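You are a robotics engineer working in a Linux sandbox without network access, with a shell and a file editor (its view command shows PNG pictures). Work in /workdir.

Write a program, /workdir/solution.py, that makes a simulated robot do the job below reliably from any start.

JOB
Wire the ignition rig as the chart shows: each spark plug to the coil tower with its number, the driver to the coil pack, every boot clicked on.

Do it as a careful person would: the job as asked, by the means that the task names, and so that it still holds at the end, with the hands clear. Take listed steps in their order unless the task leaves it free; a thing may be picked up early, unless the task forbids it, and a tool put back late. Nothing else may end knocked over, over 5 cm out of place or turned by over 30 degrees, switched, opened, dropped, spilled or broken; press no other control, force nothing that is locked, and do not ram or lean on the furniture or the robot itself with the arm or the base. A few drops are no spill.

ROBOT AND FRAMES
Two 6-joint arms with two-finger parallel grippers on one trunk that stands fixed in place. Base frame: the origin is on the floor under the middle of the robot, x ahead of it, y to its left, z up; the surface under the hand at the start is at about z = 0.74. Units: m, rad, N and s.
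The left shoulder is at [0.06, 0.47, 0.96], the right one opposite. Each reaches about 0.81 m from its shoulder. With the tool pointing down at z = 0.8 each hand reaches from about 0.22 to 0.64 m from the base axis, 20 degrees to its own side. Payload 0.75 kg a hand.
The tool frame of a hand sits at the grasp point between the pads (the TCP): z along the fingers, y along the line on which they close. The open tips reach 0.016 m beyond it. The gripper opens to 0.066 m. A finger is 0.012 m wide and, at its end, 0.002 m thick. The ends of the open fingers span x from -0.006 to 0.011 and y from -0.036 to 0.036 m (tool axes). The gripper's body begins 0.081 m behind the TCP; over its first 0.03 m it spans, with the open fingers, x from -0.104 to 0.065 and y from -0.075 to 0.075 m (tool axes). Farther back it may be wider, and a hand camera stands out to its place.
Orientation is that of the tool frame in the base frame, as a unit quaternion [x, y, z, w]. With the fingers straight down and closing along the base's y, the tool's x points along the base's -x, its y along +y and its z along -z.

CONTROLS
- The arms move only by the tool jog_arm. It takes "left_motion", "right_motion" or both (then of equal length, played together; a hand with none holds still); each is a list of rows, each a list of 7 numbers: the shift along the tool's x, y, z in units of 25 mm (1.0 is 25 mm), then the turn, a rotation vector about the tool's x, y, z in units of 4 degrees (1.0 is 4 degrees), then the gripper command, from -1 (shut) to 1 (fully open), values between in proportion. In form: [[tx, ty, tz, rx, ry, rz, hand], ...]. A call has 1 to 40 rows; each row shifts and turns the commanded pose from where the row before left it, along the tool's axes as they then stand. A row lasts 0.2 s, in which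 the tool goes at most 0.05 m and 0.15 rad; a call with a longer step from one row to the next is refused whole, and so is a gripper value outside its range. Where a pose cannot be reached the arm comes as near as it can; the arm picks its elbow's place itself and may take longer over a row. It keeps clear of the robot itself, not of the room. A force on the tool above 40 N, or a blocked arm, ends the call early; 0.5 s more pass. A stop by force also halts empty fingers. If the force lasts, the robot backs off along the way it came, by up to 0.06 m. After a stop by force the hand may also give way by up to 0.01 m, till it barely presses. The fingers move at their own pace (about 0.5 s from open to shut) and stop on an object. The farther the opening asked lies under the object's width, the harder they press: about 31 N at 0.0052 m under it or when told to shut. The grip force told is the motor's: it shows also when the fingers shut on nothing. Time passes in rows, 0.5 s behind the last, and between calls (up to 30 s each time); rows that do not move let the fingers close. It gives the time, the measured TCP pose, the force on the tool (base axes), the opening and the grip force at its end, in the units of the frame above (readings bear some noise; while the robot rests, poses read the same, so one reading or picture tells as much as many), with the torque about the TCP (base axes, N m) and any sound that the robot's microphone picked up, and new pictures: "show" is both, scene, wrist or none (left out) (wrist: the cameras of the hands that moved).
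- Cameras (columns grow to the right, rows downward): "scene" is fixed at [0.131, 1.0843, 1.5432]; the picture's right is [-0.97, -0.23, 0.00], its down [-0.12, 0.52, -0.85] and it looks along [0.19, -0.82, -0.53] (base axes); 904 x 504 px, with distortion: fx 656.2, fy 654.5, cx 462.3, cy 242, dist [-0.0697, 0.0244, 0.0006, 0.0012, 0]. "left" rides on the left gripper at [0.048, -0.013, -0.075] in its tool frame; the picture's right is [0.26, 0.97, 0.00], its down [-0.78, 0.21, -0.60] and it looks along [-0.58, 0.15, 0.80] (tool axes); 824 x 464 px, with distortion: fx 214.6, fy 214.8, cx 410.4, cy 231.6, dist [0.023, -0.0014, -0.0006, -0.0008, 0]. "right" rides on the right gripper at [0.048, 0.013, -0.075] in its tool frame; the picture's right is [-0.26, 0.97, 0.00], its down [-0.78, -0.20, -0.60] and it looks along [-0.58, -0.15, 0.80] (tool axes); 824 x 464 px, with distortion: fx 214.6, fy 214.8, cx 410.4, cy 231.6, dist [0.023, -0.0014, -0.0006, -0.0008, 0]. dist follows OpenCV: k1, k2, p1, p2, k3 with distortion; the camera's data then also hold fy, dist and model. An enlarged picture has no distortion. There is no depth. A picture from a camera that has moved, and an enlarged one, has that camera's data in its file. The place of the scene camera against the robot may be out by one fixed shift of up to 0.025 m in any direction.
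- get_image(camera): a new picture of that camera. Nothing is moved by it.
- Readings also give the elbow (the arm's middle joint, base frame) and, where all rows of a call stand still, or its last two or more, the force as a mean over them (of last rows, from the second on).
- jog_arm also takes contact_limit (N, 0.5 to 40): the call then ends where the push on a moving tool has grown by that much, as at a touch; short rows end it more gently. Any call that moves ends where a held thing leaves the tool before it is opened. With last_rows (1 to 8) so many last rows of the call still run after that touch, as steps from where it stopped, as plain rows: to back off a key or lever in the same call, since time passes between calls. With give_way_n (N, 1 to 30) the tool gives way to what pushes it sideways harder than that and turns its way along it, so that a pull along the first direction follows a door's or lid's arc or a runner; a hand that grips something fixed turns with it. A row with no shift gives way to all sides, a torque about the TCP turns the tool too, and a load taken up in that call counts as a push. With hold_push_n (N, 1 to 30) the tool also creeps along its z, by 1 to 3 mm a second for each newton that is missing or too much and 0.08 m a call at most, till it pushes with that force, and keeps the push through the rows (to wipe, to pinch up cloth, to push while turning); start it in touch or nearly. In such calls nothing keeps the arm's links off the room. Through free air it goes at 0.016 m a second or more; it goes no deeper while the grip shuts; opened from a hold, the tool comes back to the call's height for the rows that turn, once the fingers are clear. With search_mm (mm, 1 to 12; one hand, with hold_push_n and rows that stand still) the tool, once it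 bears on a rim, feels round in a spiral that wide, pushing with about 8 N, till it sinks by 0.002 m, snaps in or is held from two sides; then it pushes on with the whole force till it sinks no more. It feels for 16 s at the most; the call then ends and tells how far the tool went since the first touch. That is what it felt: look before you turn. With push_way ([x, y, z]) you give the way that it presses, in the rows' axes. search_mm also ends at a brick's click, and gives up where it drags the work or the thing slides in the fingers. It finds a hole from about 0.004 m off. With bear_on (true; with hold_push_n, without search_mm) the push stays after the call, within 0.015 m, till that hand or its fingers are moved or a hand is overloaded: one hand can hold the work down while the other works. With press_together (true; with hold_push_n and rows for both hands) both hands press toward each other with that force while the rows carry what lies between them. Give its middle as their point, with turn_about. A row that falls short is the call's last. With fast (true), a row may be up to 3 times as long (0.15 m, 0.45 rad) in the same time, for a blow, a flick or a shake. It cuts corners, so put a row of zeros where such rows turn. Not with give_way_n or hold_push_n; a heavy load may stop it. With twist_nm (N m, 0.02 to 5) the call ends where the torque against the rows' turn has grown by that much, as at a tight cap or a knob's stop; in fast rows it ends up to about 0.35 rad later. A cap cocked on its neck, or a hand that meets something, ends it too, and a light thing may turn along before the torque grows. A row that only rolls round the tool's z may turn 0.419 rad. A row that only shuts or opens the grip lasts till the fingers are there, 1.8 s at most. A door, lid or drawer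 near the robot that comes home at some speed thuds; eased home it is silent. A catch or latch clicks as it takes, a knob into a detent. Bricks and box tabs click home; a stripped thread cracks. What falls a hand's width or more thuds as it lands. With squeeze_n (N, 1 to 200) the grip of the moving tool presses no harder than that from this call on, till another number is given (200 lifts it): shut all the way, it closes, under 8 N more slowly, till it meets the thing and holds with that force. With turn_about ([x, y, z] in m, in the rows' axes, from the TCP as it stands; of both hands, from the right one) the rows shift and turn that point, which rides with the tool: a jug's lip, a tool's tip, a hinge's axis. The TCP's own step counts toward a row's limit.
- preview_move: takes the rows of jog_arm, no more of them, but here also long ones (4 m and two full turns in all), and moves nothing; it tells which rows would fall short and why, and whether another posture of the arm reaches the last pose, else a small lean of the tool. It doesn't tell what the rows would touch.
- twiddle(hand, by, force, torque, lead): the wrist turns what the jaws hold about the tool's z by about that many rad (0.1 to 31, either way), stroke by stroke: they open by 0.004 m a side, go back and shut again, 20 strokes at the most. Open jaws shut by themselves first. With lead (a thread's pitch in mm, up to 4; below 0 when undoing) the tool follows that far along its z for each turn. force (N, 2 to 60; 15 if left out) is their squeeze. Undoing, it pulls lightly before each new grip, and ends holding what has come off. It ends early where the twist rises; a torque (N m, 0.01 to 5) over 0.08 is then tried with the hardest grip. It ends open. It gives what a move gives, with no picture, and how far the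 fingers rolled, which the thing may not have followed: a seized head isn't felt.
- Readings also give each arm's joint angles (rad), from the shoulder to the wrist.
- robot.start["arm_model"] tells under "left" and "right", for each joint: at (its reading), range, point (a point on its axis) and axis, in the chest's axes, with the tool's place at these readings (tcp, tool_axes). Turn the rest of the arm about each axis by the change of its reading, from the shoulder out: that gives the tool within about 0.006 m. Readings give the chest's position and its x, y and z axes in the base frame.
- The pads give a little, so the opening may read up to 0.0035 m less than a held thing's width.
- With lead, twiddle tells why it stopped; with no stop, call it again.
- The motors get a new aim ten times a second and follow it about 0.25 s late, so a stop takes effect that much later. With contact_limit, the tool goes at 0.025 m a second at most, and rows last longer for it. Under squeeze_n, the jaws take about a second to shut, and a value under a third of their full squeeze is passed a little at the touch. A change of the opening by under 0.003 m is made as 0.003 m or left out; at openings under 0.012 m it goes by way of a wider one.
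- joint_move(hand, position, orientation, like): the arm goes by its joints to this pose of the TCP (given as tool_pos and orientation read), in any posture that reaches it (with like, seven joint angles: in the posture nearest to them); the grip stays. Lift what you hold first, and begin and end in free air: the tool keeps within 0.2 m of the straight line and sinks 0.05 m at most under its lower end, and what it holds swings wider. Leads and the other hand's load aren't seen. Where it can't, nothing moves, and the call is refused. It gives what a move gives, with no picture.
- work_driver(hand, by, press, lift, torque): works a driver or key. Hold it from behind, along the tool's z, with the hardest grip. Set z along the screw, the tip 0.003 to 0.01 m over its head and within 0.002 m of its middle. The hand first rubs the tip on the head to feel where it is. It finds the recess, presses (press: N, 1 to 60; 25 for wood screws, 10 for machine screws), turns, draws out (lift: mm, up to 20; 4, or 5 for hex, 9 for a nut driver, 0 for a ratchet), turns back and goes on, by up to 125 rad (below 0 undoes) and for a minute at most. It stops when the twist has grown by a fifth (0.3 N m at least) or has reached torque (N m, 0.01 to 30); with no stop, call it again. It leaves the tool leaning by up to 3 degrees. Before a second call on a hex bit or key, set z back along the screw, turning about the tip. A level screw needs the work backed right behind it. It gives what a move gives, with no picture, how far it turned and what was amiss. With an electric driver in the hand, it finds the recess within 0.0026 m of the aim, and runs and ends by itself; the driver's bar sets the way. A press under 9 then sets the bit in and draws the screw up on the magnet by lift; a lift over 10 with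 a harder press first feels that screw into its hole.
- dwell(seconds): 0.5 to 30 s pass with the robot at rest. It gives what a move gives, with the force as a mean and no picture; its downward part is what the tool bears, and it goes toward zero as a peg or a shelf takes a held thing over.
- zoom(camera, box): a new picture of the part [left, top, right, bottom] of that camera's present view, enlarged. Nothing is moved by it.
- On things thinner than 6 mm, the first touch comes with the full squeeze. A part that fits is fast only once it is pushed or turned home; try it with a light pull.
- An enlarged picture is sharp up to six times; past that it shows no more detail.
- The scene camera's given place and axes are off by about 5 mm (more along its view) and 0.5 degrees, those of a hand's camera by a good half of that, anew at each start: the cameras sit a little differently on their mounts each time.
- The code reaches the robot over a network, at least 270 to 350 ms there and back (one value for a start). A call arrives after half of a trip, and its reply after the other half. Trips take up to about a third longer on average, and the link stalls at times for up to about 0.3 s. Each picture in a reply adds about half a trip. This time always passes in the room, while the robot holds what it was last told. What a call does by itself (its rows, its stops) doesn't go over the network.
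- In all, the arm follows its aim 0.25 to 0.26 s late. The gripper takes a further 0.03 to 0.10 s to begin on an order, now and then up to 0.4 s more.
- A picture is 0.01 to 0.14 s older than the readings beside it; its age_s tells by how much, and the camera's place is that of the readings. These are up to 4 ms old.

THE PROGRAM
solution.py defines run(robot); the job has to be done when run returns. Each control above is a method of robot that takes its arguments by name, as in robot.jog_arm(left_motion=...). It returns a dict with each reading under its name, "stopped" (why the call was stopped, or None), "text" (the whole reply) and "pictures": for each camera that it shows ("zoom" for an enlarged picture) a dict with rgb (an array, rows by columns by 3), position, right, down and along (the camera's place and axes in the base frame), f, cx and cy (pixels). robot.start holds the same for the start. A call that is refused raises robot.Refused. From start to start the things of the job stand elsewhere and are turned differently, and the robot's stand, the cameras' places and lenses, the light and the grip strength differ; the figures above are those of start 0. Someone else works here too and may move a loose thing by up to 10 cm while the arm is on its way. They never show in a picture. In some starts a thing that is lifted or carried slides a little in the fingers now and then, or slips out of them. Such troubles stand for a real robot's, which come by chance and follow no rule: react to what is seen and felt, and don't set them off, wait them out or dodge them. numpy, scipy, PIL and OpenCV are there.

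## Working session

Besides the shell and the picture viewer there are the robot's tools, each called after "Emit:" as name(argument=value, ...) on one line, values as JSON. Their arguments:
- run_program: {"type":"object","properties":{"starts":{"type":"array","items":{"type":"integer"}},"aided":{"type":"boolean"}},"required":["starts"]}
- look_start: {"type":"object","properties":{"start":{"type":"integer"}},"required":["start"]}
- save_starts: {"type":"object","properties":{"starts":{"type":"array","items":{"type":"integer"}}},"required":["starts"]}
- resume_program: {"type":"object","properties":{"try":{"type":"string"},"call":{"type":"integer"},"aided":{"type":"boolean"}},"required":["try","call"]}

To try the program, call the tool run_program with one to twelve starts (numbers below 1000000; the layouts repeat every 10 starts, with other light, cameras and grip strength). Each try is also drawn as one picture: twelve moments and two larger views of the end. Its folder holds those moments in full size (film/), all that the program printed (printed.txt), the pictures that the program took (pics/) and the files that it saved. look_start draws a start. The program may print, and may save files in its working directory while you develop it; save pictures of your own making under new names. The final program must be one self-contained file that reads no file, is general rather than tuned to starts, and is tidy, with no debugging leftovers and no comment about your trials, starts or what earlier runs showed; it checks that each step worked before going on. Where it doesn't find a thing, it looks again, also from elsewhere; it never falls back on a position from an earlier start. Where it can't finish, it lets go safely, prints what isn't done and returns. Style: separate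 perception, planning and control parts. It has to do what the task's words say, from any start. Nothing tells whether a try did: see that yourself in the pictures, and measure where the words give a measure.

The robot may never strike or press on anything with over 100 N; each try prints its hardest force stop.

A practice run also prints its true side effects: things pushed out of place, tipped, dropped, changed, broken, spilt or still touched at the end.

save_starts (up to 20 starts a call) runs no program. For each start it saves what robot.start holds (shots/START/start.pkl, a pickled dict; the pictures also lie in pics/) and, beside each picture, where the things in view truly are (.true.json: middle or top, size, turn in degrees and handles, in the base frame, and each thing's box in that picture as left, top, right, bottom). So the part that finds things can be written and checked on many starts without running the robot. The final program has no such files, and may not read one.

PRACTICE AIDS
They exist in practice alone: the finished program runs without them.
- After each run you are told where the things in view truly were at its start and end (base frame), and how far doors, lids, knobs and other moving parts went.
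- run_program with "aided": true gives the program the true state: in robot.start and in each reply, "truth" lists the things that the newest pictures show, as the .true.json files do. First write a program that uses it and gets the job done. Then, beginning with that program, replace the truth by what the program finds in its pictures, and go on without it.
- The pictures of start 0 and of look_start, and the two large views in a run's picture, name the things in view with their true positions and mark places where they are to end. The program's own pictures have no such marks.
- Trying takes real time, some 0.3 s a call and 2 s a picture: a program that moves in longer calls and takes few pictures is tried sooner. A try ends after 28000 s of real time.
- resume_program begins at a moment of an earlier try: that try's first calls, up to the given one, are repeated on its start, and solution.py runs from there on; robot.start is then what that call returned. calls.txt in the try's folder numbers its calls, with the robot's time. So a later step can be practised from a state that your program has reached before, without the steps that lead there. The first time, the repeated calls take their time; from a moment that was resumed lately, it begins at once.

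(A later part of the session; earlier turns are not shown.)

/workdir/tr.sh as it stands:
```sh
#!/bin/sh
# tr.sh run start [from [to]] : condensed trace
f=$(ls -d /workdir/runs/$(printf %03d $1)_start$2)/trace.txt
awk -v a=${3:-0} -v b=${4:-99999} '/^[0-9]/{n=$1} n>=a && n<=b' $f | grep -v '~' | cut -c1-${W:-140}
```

```bash
cd /workdir && cat src/g_planning.py
```

```text
# ======================================================================================
# Planning
# ======================================================================================
# reach is a function that gives an arm's joint angles for a tool frame and opening, or None.

FULL_OPENING, HOLDING_WIDTH, FINGER_TIP = 0.066, 0.02, 0.0153
DOWN = np.diag([-1.0, 1.0, -1.0])
FINGER = np.array([(-0.073, -0.022, 0.022, 0.028),  # tool z, least x, most x, thickness
                   (-0.045, -0.028, 0.029, 0.027),
                   (0.0, -0.010, 0.014, 0.010),
                   (FINGER_TIP, -0.0035, 0.007, 0.002)])
HAND_BOXES = [((-0.02, -0.075, -0.097), (0.02, 0.075, -0.073)),    # rail
              ((0.02, -0.026, -0.092), (0.066, 0.026, -0.068)),    # camera
              ((-0.118, -0.026, -0.14), (-0.03, 0.026, -0.095))]   # bracket
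TRUNK_BOXES = np.array([[(-0.3, -0.1, 0.0), (0.179, 0.6, 0.837)],   # in the base frame, mirrored in y
                        [(-0.3, 0.385, 0.0), (0.175, 0.555, 0.878)],
                        [(-0.3, 0.418, 0.0), (0.138, 0.522, 1.0)]])


def leaning(pitch, yaw=0.0, roll=0.0):
    """The tool's axes when it points ahead by pitch and to the left by roll (degrees)."""
    return Rotation.from_euler("ZXY", [yaw, roll, -pitch], degrees=True).as_matrix() @ DOWN


def resting(side, height=0.15):
    return Frame(DOWN, (-0.16, 0.36 * side, height))


def around_post(post):
    """Points of the rig that a picture must hold to show where a post is."""
    return TIPS[post] + [(0, -0.07, 0), (0, 0.07, 0), (0.05, 0, 0.04), (0.03, 0, BENCH_Z)]


def finger_section(z):
    return [np.interp(z, FINGER[:, 0], column) for column in FINGER[:, 1:].T]


@functools.cache
def hand_points(opening):
    """Points all over the hand, in the tool's frame."""
    points = []
    for z in np.linspace(FINGER[0, 0], FINGER_TIP, 16):
        low, high, thick = finger_section(z)
        points += [(x, side * (opening / 2 + out), z)
                   for x in np.linspace(low, high, 6) for out in (0, thick / 2, thick) for side in (1, -1)]
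    for low, high in HAND_BOXES:
        points += itertools.product(*[np.linspace(a, b, int((b - a) / 0.014) + 2) for a, b in zip(low, high)])
    return np.array(points)


def box_clearance(points, boxes):
    return norm(np.maximum(boxes[:, 0] - points[:, None], points[:, None] - boxes[:, 1]).clip(0)).min()


def trunk_clearance(points):
    """The least distance of any point (base frame) from the room that the robot keeps round its trunk."""
    return box_clearance(np.c_[points[:, 0], np.abs(points[:, 1]), points[:, 2]], TRUNK_BOXES)


def rig_clearance(points, filled):
    """The least distance of any point from the rig and the boots on the filled posts."""
    x, off_axis = points[:, :1], norm(points[:, None, 1:] - TIPS[:, 1:])
    fat, full = 0.003 * (np.arange(len(TIPS)) >= COIL_IN), np.isin(np.arange(len(TIPS)), list(filled))
    rods = [(np.where(full, -0.05, 0.0), np.where(full, 0.009, 0.005) + fat), (STEM_LENGTH, 0.010 + fat)]
    return min(box_clearance(points, RIG_BOXES),
               *(np.hypot((start - x).clip(0), (off_axis - radius).clip(0)).min() for start, radius in rods))


def strain(q):
    """How poorly a posture lends itself to fine work."""
    if q is None:
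        return np.inf
    return 3 * max(1.5 - q[2], 0) ** 2 + 10 * max(0.7 - q[4], 0) ** 2 + 20 * max(abs(q[5]) - 2.7, 0) ** 2


def without_winding(start, end):
    """Whether an arm gets from one posture to another without rolling its wrist the long way round."""
    return start is not None and end is not None and abs(end[5] - start[5]) < 3.0


@dataclass(frozen=True)
class Grip:
    """A way of taking a boot; angles in degrees."""
    pitch: float
    roll: float
    turn: float = 0.0
    behind_mouth: float = BARREL_MIDDLE
    aside: float = 0.0
    play: float = 0.007

    def opening(self, kind):
        slant = np.radians(self.turn)
        across = kind.boot_radius if self.behind_mouth < BOOT_LENGTH else kind.wire_radius + 0.002
        return round(2 * across / abs(np.cos(slant)) + 0.012 * abs(np.tan(slant)) + self.play, 4)

    def bite(self, kind):
        """How far the fingers get past the boot's axis without going below its underside."""
        roll = np.radians(self.roll)
        room = kind.boot_radius - 0.0005 - (self.opening(kind) / 2 + 0.001) * abs(np.sin(roll))
        return min(room / np.cos(roll), 0.008)

    def frame(self, boot, back=0.0):
        """The tool's frame in this grip, or drawn back from it on the way in."""
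        axes, bite = leaning(self.pitch), self.bite(boot.kind) if boot.post is None else 0.008
        lowest = min((axes @ (x, 0, FINGER_TIP))[2] for x in FINGER[-1, 1:3])
        depth = (lowest + bite) / axes[2, 2]
        slant = Rotation.from_euler("ZX", [self.turn, self.roll], degrees=True).as_matrix()
        return (boot.frame() @ Frame(slant, -self.behind_mouth * X) @ Frame(axes, (0, self.aside, back))
                @ Frame(p=-depth * Z))

    def pinch(self, boot, wires):
        """From 0 to 1: how far another wire would get under or between the fingers."""
        x, y, z = self.frame(boot).inv()(wires).T
        low, high, _ = finger_section(z)
        inside = np.min([x - low + 0.002, high + 0.002 - x, FINGER_TIP + 0.0035 - z,
                         self.opening(boot.kind) / 2 + 0.002 - np.abs(y)], axis=0)
        return float(np.clip(inside.max(initial=0) / 0.003, 0, 1))


SEATING_GRIPS = [Grip(pitch, roll) for pitch in (30, 24, 35) for roll in (0, 8, -8, 15, -15, 22, -22, 32, -32)]
SHIFTING_GRIPS = [Grip(pitch, roll, way + slant, behind)
                  for pitch in (0, 18, -18, 35, -35) for roll in (0, 12, -12, 24, -24) for way in (0, 180)
                  for slant, behind in ((0, BARREL_MIDDLE), (25, 0.022), (-25, 0.022), (0, 0.028),
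                                        (0, 0.056), (45, 0.062), (-45, 0.062))]
WIRE_GRIPS = [replace(grip, play=0.016) for grip in SHIFTING_GRIPS if grip.behind_mouth > BOOT_LENGTH]


def choose_grip(reach, boot, grips, filled, wires=np.zeros((0, 3)), failed=()):
    """The best of these grips with its cost; the grip is None if none will do."""
    best, least = None, np.inf
    for grip in grips:
        bite = grip.bite(boot.kind) if boot.post is None else 0.008
        cost = ((0.008 - bite) / 0.005) ** 2 + abs(grip.pitch - grips[0].pitch) / 40 + abs(grip.roll) / 100
        cost += abs(np.sin(np.radians(grip.turn))) + 30 * abs(grip.behind_mouth - BARREL_MIDDLE)
        cost += 0.8 * sum((grip.roll, grip.turn) == (other.roll, other.turn) for other in failed)
        if bite < 0.003 or cost >= least:
            continue
        frames = [grip.frame(boot, back) for back in (0.0, 0.03)]
        cost += 0.6 * max(strain(reach(frame, grip.opening(boot.kind) + 0.004)) for frame in frames)
        if cost >= least:
            continue
        hand = hand_points(grip.opening(boot.kind))
        for along, aside in itertools.product((0, -0.004, 0.006), (0, 0.002, -0.002)) if len(wires) else [(0, 0)]:
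            fine = replace(grip, behind_mouth=grip.behind_mouth + along, aside=aside)
            total = cost + 40 * abs(along) + 100 * abs(aside) + 3 * fine.pinch(boot, wires)
            if total < least:
                room = min(rig_clearance(fine.frame(boot, back)(hand), filled) for back in (0.0, 0.015, 0.03))
                total += 2 * max(1 - room / 0.010, 0) ** 2
                if room > 0.002 and total < least:
                    best, least = fine, total
    return best, least


def fit_to_seat(held):
    """Whether a boot (in the tool's axes) lies so in the fingers that it can be pushed on."""
    behind_mouth = held.mouth[0] / min(held.axis[0], -1e-3)
    depth = held.mouth[2] - behind_mouth * held.axis[2]
    return (15 < np.degrees(np.arcsin(held.axis[2])) < 43 and abs(held.axis[1]) < 0.25
            and 0.0075 < behind_mouth < 0.031 and depth < 0.0175)


def holding_frame(held, mouth, yaw=0.0, roll=0.0, dip=0.0):
    """The tool frame that holds a boot's mouth at this place, level unless it dips."""
    turn = Rotation.from_euler("ZXY", [yaw, roll, dip], degrees=True).as_matrix()
    return Frame(turn, mouth) @ held.frame(-Z).inv()


def carrying_frame(reach, held, mouth, yaw):
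    """The easiest tool frame that holds a boot's mouth at this place, about level."""
    ways = [(holding_frame(held, mouth, yaw, roll, dip), (roll / 40) ** 2 + (dip / 30) ** 2)
            for roll in range(-40, 41, 10) for dip in (0, 10, 20)]
    return min(ways, key=lambda way: strain(reach(way[0])) + way[1])[0]


def seating_roll(reach, held, post, filled):
    """The roll about a post at which the arm pushes a boot on best."""
    def cost(roll):
        frames = [holding_frame(held, TIPS[post] + x * X, 0, roll) for x in (-0.03, SEAT_DEPTH + 0.005)]
        room = rig_clearance(frames[1](hand_points(0.034)), set(filled) - {post})
        return max(strain(reach(frame)) for frame in frames) + (roll / 60) ** 2 + 5 * max(1 - room / 0.005, 0)
    return min(range(-40, 41, 5), key=cost)


def distance_to_segment(points, start, end):
    share = np.clip((points - start) @ (end - start) / max(norm(end - start) ** 2, 1e-9), 0, 1)
    return norm(points - start - np.multiply.outer(share, end - start))


def lying(kind, middle, axis):
    """A boot on the bench."""
    axis = unit(np.r_[axis[:2], 0.0])
    return Boot(kind, np.r_[middle[:2], BENCH_Z + kind.boot_radius] + BARREL_MIDDLE * axis, axis)


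def parking_places(outer):
    """Places for the yellow lead's outer or inner boot that put it along the right of the rig."""
    middle, axis = ((-0.21, -0.54), (-0.5, -1.0)) if outer else ((0.115, -0.48), (1.0, 0.3))
    return [lying(DRIVER_LEAD, np.add(middle, (x, 0)), np.add(axis, (turn, 0)))
            for x in (0.0, 0.02, -0.02, 0.04, -0.04) for turn in (0.0, 0.5)]


def swung_back(wire, side):
    """Places for a wire that hangs over the front edge: turned to one side about a point farther in."""
    pivot = wire.mouth - 0.2 * wire.axis
    axes = [unit(side * Y + x * X) for x in (0.0, -0.3, -0.7)]
    return [Boot(wire.kind, pivot + 0.19 * axis + 0.006 * Z, axis) for axis in axes]


def swinging_grips(reach, wire, side):
    """The grips of an overhanging wire that leave the wrist room to swing it to this side."""
    return [grip for grip in WIRE_GRIPS if any(without_winding(reach(grip.frame(wire)), reach(grip.frame(place)))
                                               for place in swung_back(wire, side))]


def any_way_round(places):
    """These places, and then the same ones turned more and more."""
    for turn, place in itertools.product(np.radians((0, 40, -40, 80, -80, 130, -130)), places):
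        yield lying(place.kind, place.middle, rot(Z * turn) @ place.axis)


def places_to_lay(boot, wish, bench, anchor=None):
    """Places on the bench for a boot, the clearest near the wish first, within its wire's length."""
    level, places = BENCH_Z + boot.kind.boot_radius, []
    pivot, tether = boot.middle - 0.25 * boot.axis, boot.kind.wire_length - 0.03
    if anchor is not None:
        pivot, way = anchor - 0.12 * X, wish[:2] - anchor[:2]
        wish = anchor[:2] + way * min(tether / norm(way), 1)
    others = np.array([b.middle for b in bench.free() if norm(b.middle - boot.middle) > 0.02]).reshape(-1, 3)
    for shift in itertools.product(np.arange(-0.12, 0.121, 0.015), repeat=2):
        middle = np.r_[wish[:2] + shift, level]
        if not (BENCH_FRONT + 0.04 < middle[0] < -0.045 and abs(middle[1]) < 0.54):
            continue
        if anchor is not None and norm(middle - anchor) > tether:
            continue
        axis = unit((middle - pivot) * (1, 1, 0))
        room = bench.room(middle + np.outer((-0.015, 0, 0.015), axis))
        swept = distance_to_segment(others, middle - 0.25 * axis, middle).min(initial=1.0)
        cost = norm(shift) / 0.06 + 4 * max(1 - room / 0.035, 0) + 2 * max(1 - swept / 0.04, 0)
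        places.append((cost, lying(boot.kind, middle, axis)))
    return [place for _, place in sorted(places, key=lambda pair: pair[0])]


def handier_place(boot, side, anchored):
    """Where the hand of this side would take a boot more easily; a loose lead gets centred."""
    x, y, z = boot.middle + 0.05 * boot.axis
    out = max(side * (y - RIG_MIDDLE), 0.12 if anchored else 0.28)
    return np.array([np.clip(x, BENCH_FRONT + 0.08, -0.08), RIG_MIDDLE + side * out, z])


def side_of(boot):
    """1 for a boot that is the left hand's to take, -1 for the right hand's."""
    return 1 if boot.middle[1] + 0.15 * boot.axis[1] > RIG_MIDDLE else -1


def room_beside_loop(boot, pair):
    """How far the hand that takes a boot stays outside the loop of a lead on these posts."""
    x, y, _ = boot.middle
    half = np.ptp(POST_Y[list(pair)]) / 2
    depth = np.sqrt(2 * (PLUG_LEAD.wire_length / np.pi) ** 2 - half ** 2) + 0.04
    half *= np.sqrt(max(1 - (min(x + 0.03, 0) / depth) ** 2, 0))
    needed = np.interp(x, (-0.17, -0.10, -0.03), (0.05, 0.11, 0.13))
    return side_of(boot) * (y - POST_Y[list(pair)].mean()) - half - needed


def crosses_loops(start, end, filled):
    """Whether a way along the bench leads through the loops of the seated blue leads."""
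    seated = [POST_Y[post] for post in filled if post < COIL_IN]
    return bool(seated) and min(start[1], end[1]) < max(seated) + 0.03 and max(start[1], end[1]) > min(seated) - 0.03


def layers(wires, filled):
    """For each boot: -1 if its wire runs under a loose lead, else 1 if it lies on one, else 0."""
    ends = {boot: wire[norm(wire - boot.mouth).argmax()] for boot, wire in wires.items()}
    breaks = {boot: end for boot, end in ends.items()
              if norm(end - boot.mouth) < PLUG_LEAD.wire_length and not crosses_loops(end, end, filled)}
    return {boot: -1 if boot in breaks else int(any(norm(wire - end).min() < 0.015 for end in breaks.values()))
            for boot, wire in wires.items()}


def next_boots(bench, filled):
    """The boots to begin a lead with: first those on top, then those that lie askew or where loops will come."""
    boots, layer = bench.free(PLUG_LEAD), layers(bench.bare_wires(), filled)
    surplus = sum(map(side_of, boots))
    order = sorted(boots, key=lambda boot: room_beside_loop(boot, (PLUGS[2], TOWERS[2]))
                   - 0.3 * max(abs(boot.axis[0]) - 0.2, 0) - 0.3 * layer[boot])
    if surplus:  # an end is hidden: the outermost boot opposite draws it out
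        outermost = max(boots, key=lambda boot: np.sign(surplus) * boot.middle[1])
        order.sort(key=lambda boot: boot is not outermost)
    return order


def next_pair(pairs, boots):
    """The pair of posts whose loop hinders the boots that are left the least."""
    def hindrance(pair):
        covered = sum(min(max(0.02 - room_beside_loop(boot, pair), 0), 0.12) for boot in boots)
        return covered + 0.02 * np.ptp(POST_Y[list(pair)]) + 0.2 * POST_Y[pair[0]]
    return min(pairs, key=hindrance)


def hemmed_in(boots, pair):
    """The ends of leads that lie so far off centre that the loop on this pair would cover them."""
    return [boot for boot in boots
            if room_beside_loop(boot, pair) < -0.02 and abs(boot.middle[1] - RIG_MIDDLE) < 0.23]


def in_harms_way(boots):
    """Whether the yellow lead lies on the rig, all where the loops will come, or far to the front."""
    x, y, z = np.array([boot.middle for boot in boots]).T
    return bool(np.any((z > -0.015) & (x > -0.04)) or (len(y) > 1 and y.min() > -0.195)
                or np.any((x < -0.17) & (y > -0.45)))


def displacements(before, after):
    """Pairwise distances between two lists of boots, a turn counting as some way too."""
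    return np.array([[np.hypot(norm(a.middle - b.middle), 0.03 * norm(a.axis - b.axis)) for a in after]
                     for b in before]).reshape(len(before), len(after))


def follower(before, after, pulled, pull, stretched):
    """The boot that followed when its lead's other end was pulled; None if that is unclear."""
    ways, moved = displacements(before, after), np.full(len(after), 0.7 * pull)
    rows, columns = linear_sum_assignment(np.minimum(ways, 0.08))
    moved[columns] = np.where(ways[rows, columns] < 0.08, ways[rows, columns], 0.7 * pull)
    slack = np.array([pulled.kind.span - norm(boot.mouth - pulled.mouth) for boot in after])
    cost = ((moved - pull) / (0.3 * pull)) ** 2 + np.minimum(slack / 0.015, 2.5) ** 2
    order = np.argsort(cost)
    if not len(order) or moved[order[0]] < 0.3 * pull or not -0.03 < slack[order[0]] < (0.25 if stretched else 0.035):
        return None
    rivals = [index for index in order[1:] if moved[index] > 0.3 * pull]
    return None if rivals and cost[rivals[0]] < cost[order[0]] + 3 else after[order[0]]


def newcomer(known, boots, last_seen, anchor):
    """Of these boots, the one that is none of the known ones and hangs on the anchor, and whether that is clear."""
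    def cost(boot):
        ways = displacements(known, [other for other in boots if other is not boot])
        ways = np.c_[ways, np.full((len(known), len(known)), 0.15)]
        return ways[linear_sum_assignment(ways)].sum() + 0.1 * norm(boot.middle - last_seen)
    order = sorted((boot for boot in boots if norm(boot.mouth - anchor) < boot.kind.span), key=cost)
    if not order:
        return None, False
    new = displacements(known, order[:1]).min(initial=1.0) > 0.012
    return order[0], new and all(cost(rival) > cost(order[0]) + 0.04 for rival in order[1:2])
```

```bash
cd /workdir && cat src/m_arm.py; cat devtail.py devlog.py
```

```text
# ======================================================================================
# Control: arms and cameras
# ======================================================================================


class StepFailed(Exception):
    """A step did not work out; the message says which."""


class Link:
    """Passes calls on to the robot and counts the clicks that it hears."""

    def __init__(self, robot):
        self.robot, self.start, self.clicks = robot, robot.start, 0

    def call(self, control, **arguments):
        try:
            reply = getattr(self.robot, control)(**arguments)
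        except self.robot.Refused as refusal:
            raise StepFailed(f"{control} was refused: {refusal}") from refusal
        self.clicks += any(sound in str(reply.get("heard")) for sound in ("snap", "click"))
        return reply


class Arm:
    """One arm's state in the rig's frame, and its motor aims, which allow for joint friction."""

    STIFFNESS = np.array([140.0, 110.0, 380.0, 48.0, 50.0, 10.0])  # N m per rad
    LAG_RISING = np.array([0.004, 0.002, 0.004, 0.004, 0.005, 0.004])
    LAG_FALLING = -np.array([0.004, 0.032, 0.018, 0.004, 0.005, 0.005])
    LAG_SPREAD = np.array([0.008, 0.018, 0.014, 0.010, 0.010, 0.012])

    def __init__(self, link, hand, calibration):
        self.link, self.hand, self.side, self.calibration = link, hand, SIDE[hand], calibration
        self.kinematics = calibration.kinematics[hand]
        self.lag_rising, self.lag_falling = self.LAG_RISING.copy(), self.LAG_FALLING.copy()
        self.opening, self.held, self.snagged = FULL_OPENING, None, False
        self.take(link.start)
        self.aim, self.trim = self.q.copy(), np.zeros(6)

    def take(self, reply):
        """Take over the readings of a reply."""
        q = np.array(reply[self.hand + "_joint angles"], float)[Kinematics.MOVING]
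        tool, jacobian = self.kinematics.jacobian(q)
        weighted = jacobian.T * np.repeat([50.0, 0.5], 3)
        miss = tool.to(read_tool(reply, self.hand))
        self.q = q + np.linalg.solve(weighted @ jacobian + np.eye(6), weighted @ miss)
        self.width = reply[self.hand + "_grip_width"]
        self.force = self.calibration.rig.R.T @ reply[self.hand + "_wrist_force"]

    def tool_at(self, q):
        """The tool's true frame, trimmed by the latest close look at the rig."""
        return self.calibration.tool(self.hand, q).moved(self.trim[:3], self.trim[3:])

    @property
    def tool(self):
        return self.tool_at(self.q)

    @property
    def carried(self):
        """The held boot in the rig's frame."""
        return self.held.seen_from(self.tool.inv())

    def solve(self, tool, opening=None):
        """Joint readings of an easy posture for a true tool frame, clear of the trunk, or None."""
        q = self.calibration.joints(self.hand, tool.moved(-self.trim[:3], -self.trim[3:]))
        if q is None or not self.kinematics.is_easy(q):
            return None
        hand = hand_points(max(self.opening, HOLDING_WIDTH) if opening is None else opening)
        return q if trunk_clearance(self.kinematics.forward(q)(hand)) > 0 else None

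    def nearest(self, tool):
        """This tool frame, moved toward the shoulder or away from the trunk till the arm reaches it."""
        shoulder = self.calibration.rig.inv()(self.kinematics.points[1])
        inward = unit((shoulder - tool.p) * (1, 1, 0))
        near = (tool.moved(way * shift ** 2) for shift in np.arange(0, 0.5, 0.025) for way in (X, inward))
        return next((frame for frame in near if self.solve(frame) is not None), tool)

    def path_to(self, goals, step):
        """Joint readings that take the tool along straight lines through the goals."""
        path, start = [self.q], self.tool
        for goal in goals:
            first, last = path[-1], self.solve(goal)
            if last is None:
                raise StepFailed(f"the {self.hand} arm does not reach")
            count = int(max(norm(goal.p - start.p), np.abs(last - first).max() / 4) / step) + 1
            for share in np.arange(1, count + 1) / count:
                rough = first + share * (last - first)
                q = self.solve(Frame(self.tool_at(rough).R, start.p + share * (goal.p - start.p)))
                path.append(rough if q is None or np.abs(q - rough).max() > 1.2 else q)
            start = goal

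    def aims_along(self, path):
        """Aims that lead a joint path by what each joint trails in its direction."""
        lag, aims = self.aim - self.q, []
        for change, q in zip(np.diff(path, axis=0), path[1:]):
            lag = np.where(change > 6e-4, self.lag_rising, np.where(change < -6e-4, self.lag_falling, lag))
            aims.append(q + lag)
        return aims

    def learn_lag(self, change):
        share = np.where(np.abs(change) > 0.004, 0.7, 0.4)
        for sense, lag, usual in ((1, self.lag_rising, self.LAG_RISING), (-1, self.lag_falling, self.LAG_FALLING)):
            seen = np.clip(self.aim - self.q, usual - self.LAG_SPREAD, usual + self.LAG_SPREAD)
            lag += (sense * change > 6e-4) * share * (seen - lag)

    def row_aims(self, aims):
        """The present aim and these, with so many between that each step fits a row."""
        steps, ahead = [self.aim], list(aims)[::-1]
        while ahead:
            way = self.kinematics.forward(steps[-1]).to(self.kinematics.forward(ahead[-1]))
            if norm(way[:3]) < 0.044 and norm(way[3:]) < 0.135 and np.abs(ahead[-1] - steps[-1]).max() < 0.2:
                steps.append(ahead.pop())
            else:
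                ahead.append((steps[-1] + ahead[-1]) / 2)
        return np.array(steps)

    def rows(self, steps, count, rest):
        """Rows for jog_arm: these steps spread over count rows, then rest rows standing still."""
        times = np.r_[np.linspace(0, len(steps) - 1, count + 1), [len(steps)] * rest]
        joints = np.column_stack([np.interp(times, np.arange(len(steps)), joint) for joint in steps.T])
        frames = [self.kinematics.forward(q) for q in joints]
        moves = [before.inv() @ after for before, after in zip(frames, frames[1:])]
        grip = 2 * self.opening / FULL_OPENING - 1
        return [np.r_[move.p / 0.025, np.degrees(rotvec(move.R)) / 4, grip].tolist() for move in moves]

    def move(self, *goals, step=0.03, rest=0):
        move_together({self: goals}, step, rest)

    def settle(self, goal, within=0.001, tries=4):
        """Correct what is left after a move."""
        for _ in range(tries):
            if norm(goal.p - self.tool.p) < within:
                break
            self.move(goal, step=0.005)

    def slopes_at(self, point):
        """How each joint shifts and turns the hand at this point."""
        rig = self.calibration.rig
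        tool, jacobian = self.kinematics.jacobian(self.calibration.true_joints(self.hand, self.q))
        return np.kron(np.eye(2), rig.R.T) @ carried(rig(point) - tool.p) @ jacobian

    def aim_at(self, q):
        """Set the aim outright. Rows only add to it, and the robot changes it when it cuts one short."""
        tool = self.kinematics.forward(q)
        try:
            reply = self.link.call("joint_move", hand=self.hand, position=tool.p.tolist(),
                                   orientation=Rotation.from_matrix(tool.R).as_quat().tolist(),
                                   like=np.insert(q, 2, 0.0).tolist())
        except StepFailed:
            send({self: [q]})
            return
        self.take(reply)
        self.aim = (self.q if reply["stopped"] else q).copy()

    def relax(self):
        """Stop pushing."""
        self.aim_at(self.q + (self.lag_rising + self.lag_falling) / 2)

    def set_opening(self, opening):
        self.opening = opening
        send({self: []}, rest=3)


def send(aims, rest=0):
    """Command arms through lists of joint aims; gives why they stopped, or None."""
    steps = {arm: arm.row_aims(aims[arm]) for arm in aims}
    count = max(map(len, steps.values())) - 1
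    rows = {arm.hand + "_motion": arm.rows(steps[arm], count, rest) for arm in aims}
    for first in range(0, count + rest, 40):
        reply = next(iter(aims)).link.call("jog_arm", **{name: rows[name][first:first + 40] for name in rows})
        stopped = reply["stopped"] or ("a pose was out of reach" if "out of reach" in reply["text"] else None)
        for arm in aims:
            arm.take(reply)
            arm.aim = arm.q.copy() if stopped else steps[arm][-1]
        if stopped:
            return stopped
    return None


def move_together(goals, step=0.03, rest=0):
    """Move each arm through its list of tool frames; one that meets with force goes back."""
    paths = {arm: arm.path_to(goals[arm], step) for arm in goals}
    stopped = send({arm: arm.aims_along(paths[arm]) for arm in paths}, rest)
    if stopped:
        for arm, path in paths.items():
            arm.relax()
            if "force on the tool" in stopped and f"{arm.hand} hand" in stopped:
                arm.snagged = True
                send({arm: arm.aims_along([arm.q, *path[max(norm(path - arm.q).argmin() - 1, 0)::-1]])})
        raise StepFailed(f"a move was cut short: {stopped}")
    for arm, path in paths.items():
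        arm.learn_lag(path[-1] - path[-2])


class Cameras:
    """Takes pictures whose frames are given in the rig's frame."""

    def __init__(self, link, calibration, arms):
        self.link, self.calibration, self.arms = link, calibration, arms
        self.lenses, self.labels = link.start["pictures"], Labels()

    def frame(self, name):
        if name == "scene":
            return self.calibration.camera(name, None)
        return self.arms[name].tool @ self.calibration.mount(name)

    def look(self, name, points, margin=0.0):
        """An enlarged picture that just holds these points."""
        lens = self.lenses[name]
        size = np.array(lens["rgb"].shape[1::-1], float)
        local = self.frame(name).inv()(np.atleast_2d(points))
        flat = local[:, :2] / np.maximum(local[:, 2:], 0.02)
        square = np.minimum(np.sum(flat ** 2, axis=1, keepdims=True), 5.0)
        k1, k2 = lens["dist"][:2] if lens.get("dist") is not None else (0.0, 0.0)
        pixels = (lens["cx"], lens["cy"]) + lens["f"] * flat * (1 + k1 * square + k2 * square ** 2)
        border = margin * lens["f"] / np.maximum(local[:, 2:], 0.02)
        low, high = (pixels - border).min(axis=0).clip(0, size), (pixels + border).max(axis=0).clip(0, size)
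        half = size / 2 * np.clip(((high - low) / size).max(), 1 / 6, 1)
        middle = np.clip((low + high) / 2, half, size - half)
        box = np.rint(np.r_[middle - half, middle + half]).astype(int).tolist()
        view = View(self.link.call("zoom", camera=name, box=box)["pictures"]["zoom"])
        if name in self.arms:
            arm = self.arms[name]
            q = arm.kinematics.inverse(view.frame @ self.calibration.mounts[name].inv(), arm.q)
            arm.q = arm.q if q is None else q
        view.frame = self.frame(name)
        return view

    def sight_rig(self, name, points, margin=0.02):
        """Look at a part of the rig and set the camera's frame right by it; the view or None."""
        view, arm = self.look(name, points, margin), self.arms.get(name)
        seen = self.calibration.sight(name, arm.q if arm else None, Colours(view))
        if seen is None:
            return None
        view.frame = seen
        self.labels.collect(view)
        if arm:
            arm.trim = self.calibration.tool(name, arm.q).to(seen @ self.calibration.mount(name).inv())
        return view

# ---- dev tracing ----
np.set_printoptions(precision=1,suppress=True,linewidth=250)
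_tr=None; _R=None; _depth=[0]
def _s(v):
    if isinstance(v,Boot): return f"<{v.kind.name[0]} {np.round(v.mouth*1e3,1)} {np.round(v.axis*57.3).astype(int)} {v.match:.2f}>"
    if isinstance(v,Arm): return v.hand
    if isinstance(v,Grip): return f"G({v.pitch},{v.roll},{v.turn},{v.behind_mouth*1e3:.0f},{v.aside*1e3:.0f})"
    if isinstance(v,Bench): return ''.join('\n          '+_s(b)+f' {b.post}' for b in sorted(v.boots,key=lambda b:-b.mouth[1]))
    if isinstance(v,(list,tuple)): return '['+' '.join(_s(x) for x in v)+']' if len(v)<9 else '..'
    if isinstance(v,(bool,np.bool_,int,str,type(None))): return str(v)
    if isinstance(v,float): return f'{v:.4f}'
    return ''
def _note(*a): print(_R.n,' '*_depth[0],*a,file=_tr,flush=True)
def _wrap(holder,name,before=True,after=None):
    f=holder[name] if isinstance(holder,dict) else getattr(holder,name)
    def g(*a,**k):
        if before: _note(name,*[x for x in map(_s,a) if x])
        _depth[0]+=1
        try: r=f(*a,**k)
        except StepFailed as e:
            if not getattr(e,'seen',0): e.seen=1; _note('FAILED',e)
            raise
        finally: _depth[0]-=1
        t=after(r,*a) if after else None
        if t: _note(name,'->',t)
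        return r
    holder.__setitem__(name,g) if isinstance(holder,dict) else setattr(holder,name,g)
_g=globals(); _push=[False]
for _n in('lay_down','grasp','grasp_overhang','see_post','follower','newcomer'): _wrap(_g,_n,True,lambda r,*a:_s(r))
for _n in('survey','look_at_boot','seating_roll','next_pair'): _wrap(_g,_n,False,lambda r,*a:_s(r))
_wrap(_g,'choose_grip',False,lambda r,*a:_s(r) if len(a[2])>5 else None)
_wrap(_g,'seat'); _wrap(_g,'hoist'); _wrap(_g,'tug'); _wrap(Link,'call',False)
_wrap(_g,'feel_and_see_held',False,lambda r,arm,c:f'{r} {_s(arm.held)} w={arm.width}')
_wrap(Cameras,'sight_rig',False,lambda r,c,name,*a:f'{r is not None} {c.arms[name].trim*1e3 if name in c.arms else ""} {len(c.calibration.sightings)}')
for _n in('begin_plug_lead','finish_lead','begin_driver_lead','take','shift','take_other_end','carry','recover','put_away','check_posts','draw_driver_lead'): _wrap(Job,_n)
_ph=push_home
def push_home(arm,post,frame_at,latched=False):
    _push[0]=(arm,post,[(0,0,0,0)],arm.aim-arm.q); r=_ph(arm,post,frame_at,latched); S=np.array(_push[0][2]); _push[0]=False
    _note('PUSH',post,'click' if r else 'NOCLICK',f'steps {len(S)-1} depth {S[:,3].max()*1e3:.1f} push {S[:,0].max():.0f} reading {S[:,1].max():.0f} off {S[:,2].max()*1e3:.1f} after',(arm.carried.mouth-TIPS[post])*1e3); return r
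def _sent(r,aims,*a):
    if _push[0]:
        arm,post,S,idle=_push[0]; b=arm.carried; g=(arm.slopes_at(b.mouth)[0]/arm.STIFFNESS)[[0,3,4]]; f=g@(arm.aim-arm.q-idle)[[0,3,4]]/(g@g); S.append((f,norm(arm.force),norm((b.mouth-TIPS[post])[1:]),b.mouth[0]))
        return f'{"STOP" if r else "~"} {(b.mouth-TIPS[post])*1e3} {b.axis[1:]*57.3} {arm.force} {(arm.aim-arm.q)*1e3} {f:.1f} {r}'
    if r: return 'STOP '+r
    for arm in aims:
        if np.abs(arm.aim-arm.q).max()>.06: return f'BIGLAG {arm.hand} {(arm.aim-arm.q)*1e3} {arm.q} {arm.force}'
_wrap(_g,'send',False,_sent)
_lk=Cameras.look
def _look(self,name,*a,**k):
    v=_lk(self,name,*a,**k); _pk.dump((_R.n,v.frame.R,v.frame.p,*((self.calibration.mount(name).R,self.calibration.mount(name).p) if name in self.arms else (None,None))),_fr); _fr.flush(); return v
Cameras.look=_look
_run=run
def run(robot):
    global _tr,_R,_fr
    _tr=open('trace.txt','w'); _fr=open('frames.pkl','wb'); _R=_Logged(robot); _run(_R)
import pickle as _pk
class _Logged:
    def __init__(s, robot):
        s._r=robot; s.start=robot.start; s.Refused=robot.Refused; s._f=open('log.pkl','wb'); s.n=0; s._put('start',{},robot.start)
    def _put(s,name,kw,r):
        d={k:v for k,v in r.items() if k!='pictures'}
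        d['pictures']={c:{k:v for k,v in p.items() if k!='rgb'} for c,p in (r.get('pictures') or {}).items()}
        _pk.dump((s.n,name,kw,d),s._f); s._f.flush()
        if r.get('heard'): _note('HEARD',r['heard'])
    def __getattr__(s,name):
        def call(**kw):
            r=getattr(s._r,name)(**kw); s.n+=1; s._put(name,kw,r); return r
        return call
```

```bash
cd /workdir && W=170 ./tr.sh 22 116 355 440 | grep -v '^          <' | head -60; awk '/^[0-9]/{n=$1} n>=395 && n<=440' runs/022_start116/trace.txt | grep '~' | cut -c1-140 | head -40
```

```text
357    survey -> 
357    follower [<b [-249.  -326.   -40.8] [  0 -57   0] 0.92>] [<b [-249.8 -290.6  -40.8] [  0 -57   0] 0.89>] <b [-237.7  299.1  -26.2] [ 0 57 -1] 0.86> 0.0350
357    follower -> <b [-249.8 -290.6  -40.8] [  0 -57   0] 0.89>
357    take right <b [-249.8 -290.6  -40.8] [  0 -57   0] 0.89>
357     grasp right <b [-249.8 -290.6  -40.8] [  0 -57   0] 0.89> .. [] 0.0220
357      choose_grip -> [G(30,0,0.0,16,0) 0.0000]
359      look_at_boot -> [<b [-248.9 -289.6  -40.7] [  0 -57   0] 0.92> ]
359      choose_grip -> [G(30,0,0.0,16,0) 0.0000]
362      look_at_boot -> [<b [-249.1 -288.7  -41. ] [  0 -57   0] 0.89> ]
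366     grasp -> <b [-249.1 -288.7  -41. ] [  0 -57   0] 0.89>
367     feel_and_see_held -> True <b [-16.5   1.   18.5] [-51   1  27] 0.84> w=0.0179
367   next_pair -> [0 4]
367   carry 0 4
370   seat left 0
370    seating_roll -> 25
372    feel_and_see_held -> True <b [-13.2  -0.4  19.4] [-49   0  29] 0.83> w=0.0175
376    sight_rig -> True [ 0.8  0.5  0.2  3.1 -1.7 -1.4] 14
377    feel_and_see_held -> True <b [-13.4  -0.4  19.6] [-50   0  29] 0.77> w=0.0175
394      HEARD snap
395    PUSH 0 click steps 11 depth 16.3 push 12 reading 31 off 1.3 after [16.7  0.3 -0.1]
398    see_post left 0
399     sight_rig -> True [ 0.4  0.4 -0.1  1.5 -3.8 -0.2] 14
400    see_post -> <b [ 15.  309.8   0.4] [57  0  0] 0.96>
402  finish_lead 4 0
402   seat right 4
402    seating_roll -> 25
404    feel_and_see_held -> True <b [-16.    0.9  17.8] [-50   0  28] 0.79> w=0.0179
408    sight_rig -> True [-0.5 -0.  -0.  -0.6 -2.  -3. ] 14
409    feel_and_see_held -> True <b [-16.1   0.9  17.9] [-50   0  28] 0.70> w=0.0179
425      HEARD snap
428    PUSH 4 click steps 12 depth 15.0 push 15 reading 35 off 1.5 after [15.   0.5 -1.3]
431    see_post right 4
432     sight_rig -> True [ 0.2  0.1 -0.5  2.5 -4.6  2.6] 14
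433    see_post -> <b [14.3 -0.7  1. ] [57 -4  6] 0.98>
433    grasp right <b [14.3 -0.7  1. ] [57 -4  6] 0.98> .. []
433     choose_grip -> [None inf]
433    grasp -> None
433    FAILED a boot did not click on
433  recover
438  finish_lead 4 0
416    send -> ~ [ 5.7 -1.1 -0.1] [-0.4  0. ] [-15.4 -16.1   3.2] [ -7.1  -7.1 -16.1   2.6  -5.6 -11.2] 1.1 None
417    send -> ~ [ 6.6 -0.4 -0.2] [0.  0.1] [-17.4 -18.2   3.6] [-12.1  -6.9 -20.   -0.   -5.5  -6.8] 2.3 None
418    send -> ~ [ 7.4 -0.6  0. ] [-0.1 -0. ] [-16.2 -12.4   6.1] [-15.9  -5.7 -24.8  -5.   -5.2  -7. ] 3.5 None
419    send -> ~ [ 9.6 -0.6  0.2] [-0.  -0.3] [-25.1 -22.7   4.9] [-17.   -9.2 -18.7 -19.6 -11.6   3.9] 5.6 None
420    send -> ~ [ 9.9 -0.8  0.3] [ 0.  -0.2] [-16.4  -7.    7. ] [-23.2  -8.8 -14.5 -19.5 -22.7   2.8] 7.7 None
421    send -> ~ [10.9 -0.8  0. ] [-0.4 -0. ] [-13.4  -4.8   7.1] [-28.5 -10.5 -14.9 -13.  -25.2 -11.3] 8.3 None
422    send -> ~ [11.4 -0.4 -0.5] [0.2 0.1] [-28.2 -19.3   7.9] [-33.  -11.5 -16.  -19.4 -29.4   0.7] 10.1 None
423    send -> ~ [13.5  0.1 -1.5] [0.1 0.5] [-8.7  4.   3.7] [-35.8 -14.9 -17.2 -19.1 -14.3  -3.9] 9.4 None
424    send -> ~ [14.1 -0.2 -1.4] [0.2 0.6] [-24.9 -13.3   4.1] [-42.5 -15.4 -20.  -12.2 -19.1  -7.3] 10.5 None
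425    send -> ~ [14.6 -0.2 -1.4] [0.2 0.5] [-22.8  -9.1   4.4] [-47.4 -17.4 -17.9 -13.5 -23.1  -6.9] 11.9 None
426    send -> ~ [14.8 -0.1 -1.5] [0.2 0.3] [-16.3   1.3   6.1] [-51.1 -19.4 -18.1 -21.7 -24.8  -1.7] 13.5 None
427    send -> ~ [15.  -0.1 -1.5] [0.1 0.3] [-20.   -2.5   5.3] [-55.8 -21.3 -19.2 -24.3 -26.6  -3.2] 14.8 None
```

```bash
cd /workdir && for r in 019 022; do for d in runs/${r}_*; do echo == $d; grep -E "STOP|NOCLICK|FAILED" $d/trace.txt | cut -c1-150 | grep -v "could not be taken" ; done; done; cat src/b_kinematics.py | sed -n 1,62p
```

```text
== runs/019_start80
== runs/019_start81
235    PUSH 2 NOCLICK steps 20 depth 24.9 push 22 reading 30 off 1.3 after [24.6 -0.  -1. ]
252    PUSH 2 NOCLICK steps 15 depth 25.8 push 17 reading 32 off 0.7 after [25.8 -0.4  0.7]
503    PUSH 4 NOCLICK steps 22 depth 13.4 push 28 reading 40 off 1.9 after [13.6  0.2 -1.2]
== runs/019_start82
== runs/019_start83
== runs/019_start84
175       FAILED a blue boot is no longer where it was
== runs/019_start85
494    PUSH 4 NOCLICK steps 24 depth 17.0 push 26 reading 36 off 2.1 after [17.   0.1 -0.3]
504    send -> STOP [15.7 -0.   0.2] [0. 0.] [-11.6 -17.8  -2.8] [0. 0. 0. 0. 0. 0.] -0.6 stopped in row 1 (right hand): the force on the tool passed 
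505    PUSH 4 NOCLICK steps 9 depth 15.9 push 11 reading 34 off 0.6 after [15.6 -0.   0.2]
== runs/019_start86
431    PUSH 0 NOCLICK steps 21 depth 22.9 push 25 reading 32 off 1.7 after [22.4  0.6 -1.3]
447    PUSH 0 NOCLICK steps 14 depth 23.9 push 22 reading 33 off 0.9 after [23.5  0.1 -0.2]
== runs/019_start87
== runs/019_start88
279    PUSH 2 NOCLICK steps 21 depth 16.4 push 26 reading 37 off 1.9 after [15.8 -0.5 -1.4]
301    PUSH 2 NOCLICK steps 20 depth 25.2 push 24 reading 33 off 1.9 after [25.  -0.8  1.6]
== runs/019_start89
444    send -> STOP [11.3  0.3  0.1] [0.1 0. ] [ -8.9 -14.   -1.2] [0. 0. 0. 0. 0. 0.] 0.2 stopped in row 1 (right hand): the force on the tool passed
445    PUSH 4 NOCLICK steps 10 depth 11.3 push 12 reading 31 off 1.0 after [11.4  0.3  0.1]
507    send -> STOP [14.9 -0.1 -1. ] [ 0.1 -0.7] [ -8.1 -14.8  -1.7] [0. 0. 0. 0. 0. 0.] -1.2 stopped in row 1 (right hand): the force on the tool pas
508    PUSH 4 NOCLICK steps 24 depth 15.0 push 24 reading 37 off 2.1 after [14.9 -0.1 -1.1]
531    PUSH 4 NOCLICK steps 21 depth 16.2 push 26 reading 34 off 1.6 after [16.3 -0.1 -0. ]
== runs/022_start110
269    PUSH 2 NOCLICK steps 2 depth 15.7 push 6 reading 10 off 0.4 after [15.6 -0.3 -0.3]
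439    PUSH 7 NOCLICK steps 14 depth 15.9 push 20 reading 29 off 1.2 after [16.   0.4 -0. ]
== runs/022_start111
== runs/022_start112
365    PUSH 7 NOCLICK steps 13 depth 15.7 push 22 reading 37 off 1.8 after [15.5  0.6  1.4]
== runs/022_start113
435    send -> STOP [12.6  0.2 -1.4] [0.2 0.1] [6.6 9.7 1.3] [0. 0. 0. 0. 0. 0.] -0.6 stopped in row 1 (right hand): the force on the tool passed its 
436    PUSH 4 NOCLICK steps 9 depth 12.6 push 10 reading 35 off 1.4 after [12.6  0.1 -1.3]
445    send -> STOP [12.1  0.1  0.1] [0.2 0. ] [ 6.8 10.9  3.1] [0. 0. 0. 0. 0. 0.] 0.1 stopped in row 1 (right hand): the force on the tool passed it
446    PUSH 4 NOCLICK steps 8 depth 12.1 push 9 reading 31 off 1.5 after [12.1  0.1 -0.6]
510    send -> STOP [21.9  0.2  0.2] [-0.9 -0.9] [ 4.7 10.5  4.6] [0. 0. 0. 0. 0. 0.] -1.1 stopped in row 1 (right hand): the force on the tool passed
511    PUSH 4 NOCLICK steps 23 depth 21.9 push 25 reading 37 off 1.1 after [21.8  0.   0.3]
== runs/022_start114
== runs/022_start115
== runs/022_start116
433    FAILED a boot did not click on
454     send -> STOP stopped in row 5 (right hand): the force on the tool passed its limit at 40 N (the readings are from after the stop); the command
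456     FAILED a move was cut short: stopped in row 5 (right hand): the force on the tool passed its limit at 40 N (the readings are from after the st
505     PUSH 4 NOCLICK steps 24 depth 20.7 push 26 reading 33 off 2.1 after [20.1  0.6 -1.7]
512     send -> STOP [15.1 -0.6  0.3] [ 0.  -0.1] [-2.1 -2.   3.2] [0. 0. 0. 0. 0. 0.] -1.7 stopped in row 1 (right hand): the force on the tool passe
513     PUSH 4 NOCLICK steps 6 depth 15.2 push 6 reading 37 off 1.1 after [15.1 -0.6  0.3]
518     FAILED a boot did not click on
== runs/022_start117
472    PUSH 0 NOCLICK steps 5 depth 15.6 push 10 reading 27 off 1.0 after [15.5  0.5 -0. ]
529    PUSH 4 NOCLICK steps 12 depth 15.7 push 16 reading 34 off 1.0 after [15.2  0.6  0.3]
== runs/022_start118
== runs/022_start119
261     send -> STOP stopped in row 1 (left hand): the force on the tool passed its limit at 40 N (the readings are from after the stop); the commande


class Kinematics:
    """One arm's six moving joints, from the robot's own arm model."""

    MOVING = [0, 1, 3, 4, 5, 6]

    def __init__(self, model, chest):
        take = lambda key: np.array(model[key], float)[self.MOVING]
        self.at, self.limits = take("at"), take("range")
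        self.points, self.axes = chest(take("point")), unit(take("axis") @ chest.R.T)
        axes = Rotation.from_matrix(np.array(model["tool_axes"], float).T).as_matrix()
        self.tool = chest @ Frame(axes, model["tcp"])
        self.upright = self.chain(np.zeros(6))

    def chain(self, q):
        """The tool's frame and each joint's point and axis."""
        frame, points, axes = Frame(), [], []
        for point, axis, angle in zip(self.points, self.axes, q - self.at):
            points.append(frame(point))
            axes.append(frame.R @ axis)
            turn = rot(axis * angle)
            frame = frame @ Frame(turn, point - turn @ point)
        return frame @ self.tool, np.array(points), np.array(axes)

    def forward(self, q):
        return self.chain(q)[0]

    def jacobian(self, q):
        tool, points, axes = self.chain(q)
        return tool, np.vstack([np.cross(axes, tool.p - points).T, axes.T])

    def inverse(self, goal, q):
        """Joint angles near q that put the tool at goal, or None."""
        for _ in range(40):
            tool, jacobian = self.jacobian(q)
            error = tool.to(goal)
            if norm(error) < 1e-6:
                return q
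            step = np.linalg.solve(jacobian.T @ jacobian + 1e-6 * np.eye(6), jacobian.T @ error)
            q = q + step * min(1.0, 0.4 / np.abs(step).max())
        return None

    def usual_posture(self, goal):
        """Joint angles for a tool frame with the elbow up and the wrist bent down, or None."""
        tool, (_, shoulder, elbow, _, wrist, _), axes = self.upright
        upper, fore, out = elbow - shoulder, wrist - elbow, goal(tool.inv()(wrist)) - shoulder
        a, b, reach = norm(upper), norm(fore), norm(out)
        if not 0.1 < reach < a + b:
            return None
        waist, slope = np.arctan2(out[1], out[0]), np.arctan2(norm(out[:2]), out[2])
        lift = slope - np.arccos((a * a + reach ** 2 - b * b) / (2 * a * reach)) - np.arctan2(upper[0], upper[2])
        bend = slope + np.arccos((b * b + reach ** 2 - a * a) / (2 * b * reach)) - np.arctan2(fore[0], fore[2])
        rest = (rot(Z * waist) @ rot(Y * bend)).T @ goal.R @ tool.R.T
        senses = np.sign(axes @ (Y + Z))
        return senses * [waist, lift, bend - lift, np.arctan2(rest[1, 2], rest[0, 2]),
                         np.arccos(np.clip(rest[2, 2], -1, 1)), np.arctan2(rest[2, 1], -rest[2, 0])]

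    def is_easy(self, q):
        """Within the joints' ranges, and with neither elbow nor wrist near straight."""
        margin = np.minimum(q - self.limits[:, 0], self.limits[:, 1] - q).min()
        return margin > 0.04 and q[2] > 0.6 and q[4] > 0.2 and abs(q[3]) < 1.9
```

```bash
cd /workdir && W=130 ./tr.sh 22 113 415 530 | grep -v '^          <' | grep -vE "sight_rig|seating_roll|see_post right|look_at_boot"; echo; W=130 ./tr.sh 22 119 235 275 | grep -v '^          <' | grep -vE "sight_rig|seating_roll|see_post right|look_at_boot"
```

```text
415    feel_and_see_held -> True <b [-14.8   0.9  18.6] [-50  -1  28] 0.89> w=0.0177
420    feel_and_see_held -> True <b [-15.1   0.8  18.9] [-50  -1  28] 0.77> w=0.0177
435    send -> STOP [12.6  0.2 -1.4] [0.2 0.1] [6.6 9.7 1.3] [0. 0. 0. 0. 0. 0.] -0.6 stopped in row 1 (right hand): the force on 
436    PUSH 4 NOCLICK steps 9 depth 12.6 push 10 reading 35 off 1.4 after [12.6  0.1 -1.3]
437    feel_and_see_held -> True <b [-15.5   0.9  16.2] [-53   0  23] 0.77> w=0.0173
445    send -> STOP [12.1  0.1  0.1] [0.2 0. ] [ 6.8 10.9  3.1] [0. 0. 0. 0. 0. 0.] 0.1 stopped in row 1 (right hand): the force o
446    PUSH 4 NOCLICK steps 8 depth 12.1 push 9 reading 31 off 1.5 after [12.1  0.1 -0.6]
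451    see_post -> <b [11.  -0.   1.2] [57  0  4] 0.99>
451    grasp right <b [11.  -0.   1.2] [57  0  4] 0.99> .. []
451     choose_grip -> [G(30,8,0.0,16,0) 1.5061]
458    grasp -> <b [10.8  0.1  0.6] [57  0  4] 0.96>
459    feel_and_see_held -> True <b [-16.1   0.   17.4] [-50  -3  27] 0.84> w=0.0168
470      HEARD snap
473    PUSH 4 click steps 13 depth 14.7 push 16 reading 31 off 2.4 after [14.6 -0.3 -1.5]
478    see_post -> <b [14.4 -0.2  1.5] [57  0  6] 0.99>
478    grasp right <b [14.4 -0.2  1.5] [57  0  6] 0.99> .. [G(30,8,0.0,16,0)]
478     choose_grip -> [G(35,0,0.0,16,0) 1.6203]
486    grasp -> <b [13.7  0.2  0.9] [57 -1  6] 1.00>
487    feel_and_see_held -> True <b [-12.6   1.4  18.3] [-47   1  33] 0.79> w=0.0179
510    send -> STOP [21.9  0.2  0.2] [-0.9 -0.9] [ 4.7 10.5  4.6] [0. 0. 0. 0. 0. 0.] -1.1 stopped in row 1 (right hand): the forc
511    PUSH 4 NOCLICK steps 23 depth 21.9 push 25 reading 37 off 1.1 after [21.8  0.   0.3]
516    see_post -> <b [15.  -0.1  0.8] [57 -1  0] 1.00>
518  begin_driver_lead
524   survey -> 
524   check_posts []
525   draw_driver_lead <y [ -14.  -271.4  -38.7] [  7 -57   0] 0.88>
525    grasp right <y [ -14.  -271.4  -38.7] [  7 -57   0] 0.88> .. [] 0.0350
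525     choose_grip -> [G(0,-12,180,16,0) 0.1820]
527     choose_grip -> [G(0,-12,180,16,0) 0.1908]

236      HEARD snap
238    PUSH 6 click steps 13 depth 15.8 push 16 reading 31 off 0.6 after [15.7 -0.6  0.2]
243    see_post -> <b [ 14.7 -84.1   1.3] [57  0  1] 0.97>
245  begin_plug_lead [[0 4] [1 7]]
251   survey -> 
251   check_posts []
251   next_pair -> [1 7]
251   take left <b [-195.1  336.5  -40.8] [ 0 57  0] 0.97>
251    grasp left <b [-195.1  336.5  -40.8] [ 0 57  0] 0.97> .. [] 0.0220
251     choose_grip -> [G(30,0,0.0,16,0) 0.0051]
253     choose_grip -> [G(30,0,0.0,16,0) 0.0042]
261     send -> STOP stopped in row 1 (left hand): the force on the tool passed its limit at 40 N (the readings are from after the
261    grasp -> <b [-196.   338.5  -40.6] [ 0 57 -1] 0.97>
262    feel_and_see_held -> True <b [-13.4   0.1  20.3] [-50   0  29] 0.88> w=0.0178
262   take_other_end left
266    survey -> 
266    tug left
271    survey -> 
271    follower [<b [-240.  -257.   -40.8] [  1 -57   0] 0.89> <b [-197.5 -255.1  -40.8] [  0 -57   0] 0.87>] [<b [-197.3 -222.3  
271    follower -> <b [-197.3 -222.3  -40.8] [ -1 -57   0] 0.94>
271    take right <b [-197.3 -222.3  -40.8] [ -1 -57   0] 0.94>
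271     grasp right <b [-197.3 -222.3  -40.8] [ -1 -57   0] 0.94> .. [] 0.0220
271      choose_grip -> [G(30,0,0.0,16,0) 0.0006]
273      choose_grip -> [G(30,0,0.0,16,0) 0.0003]
```

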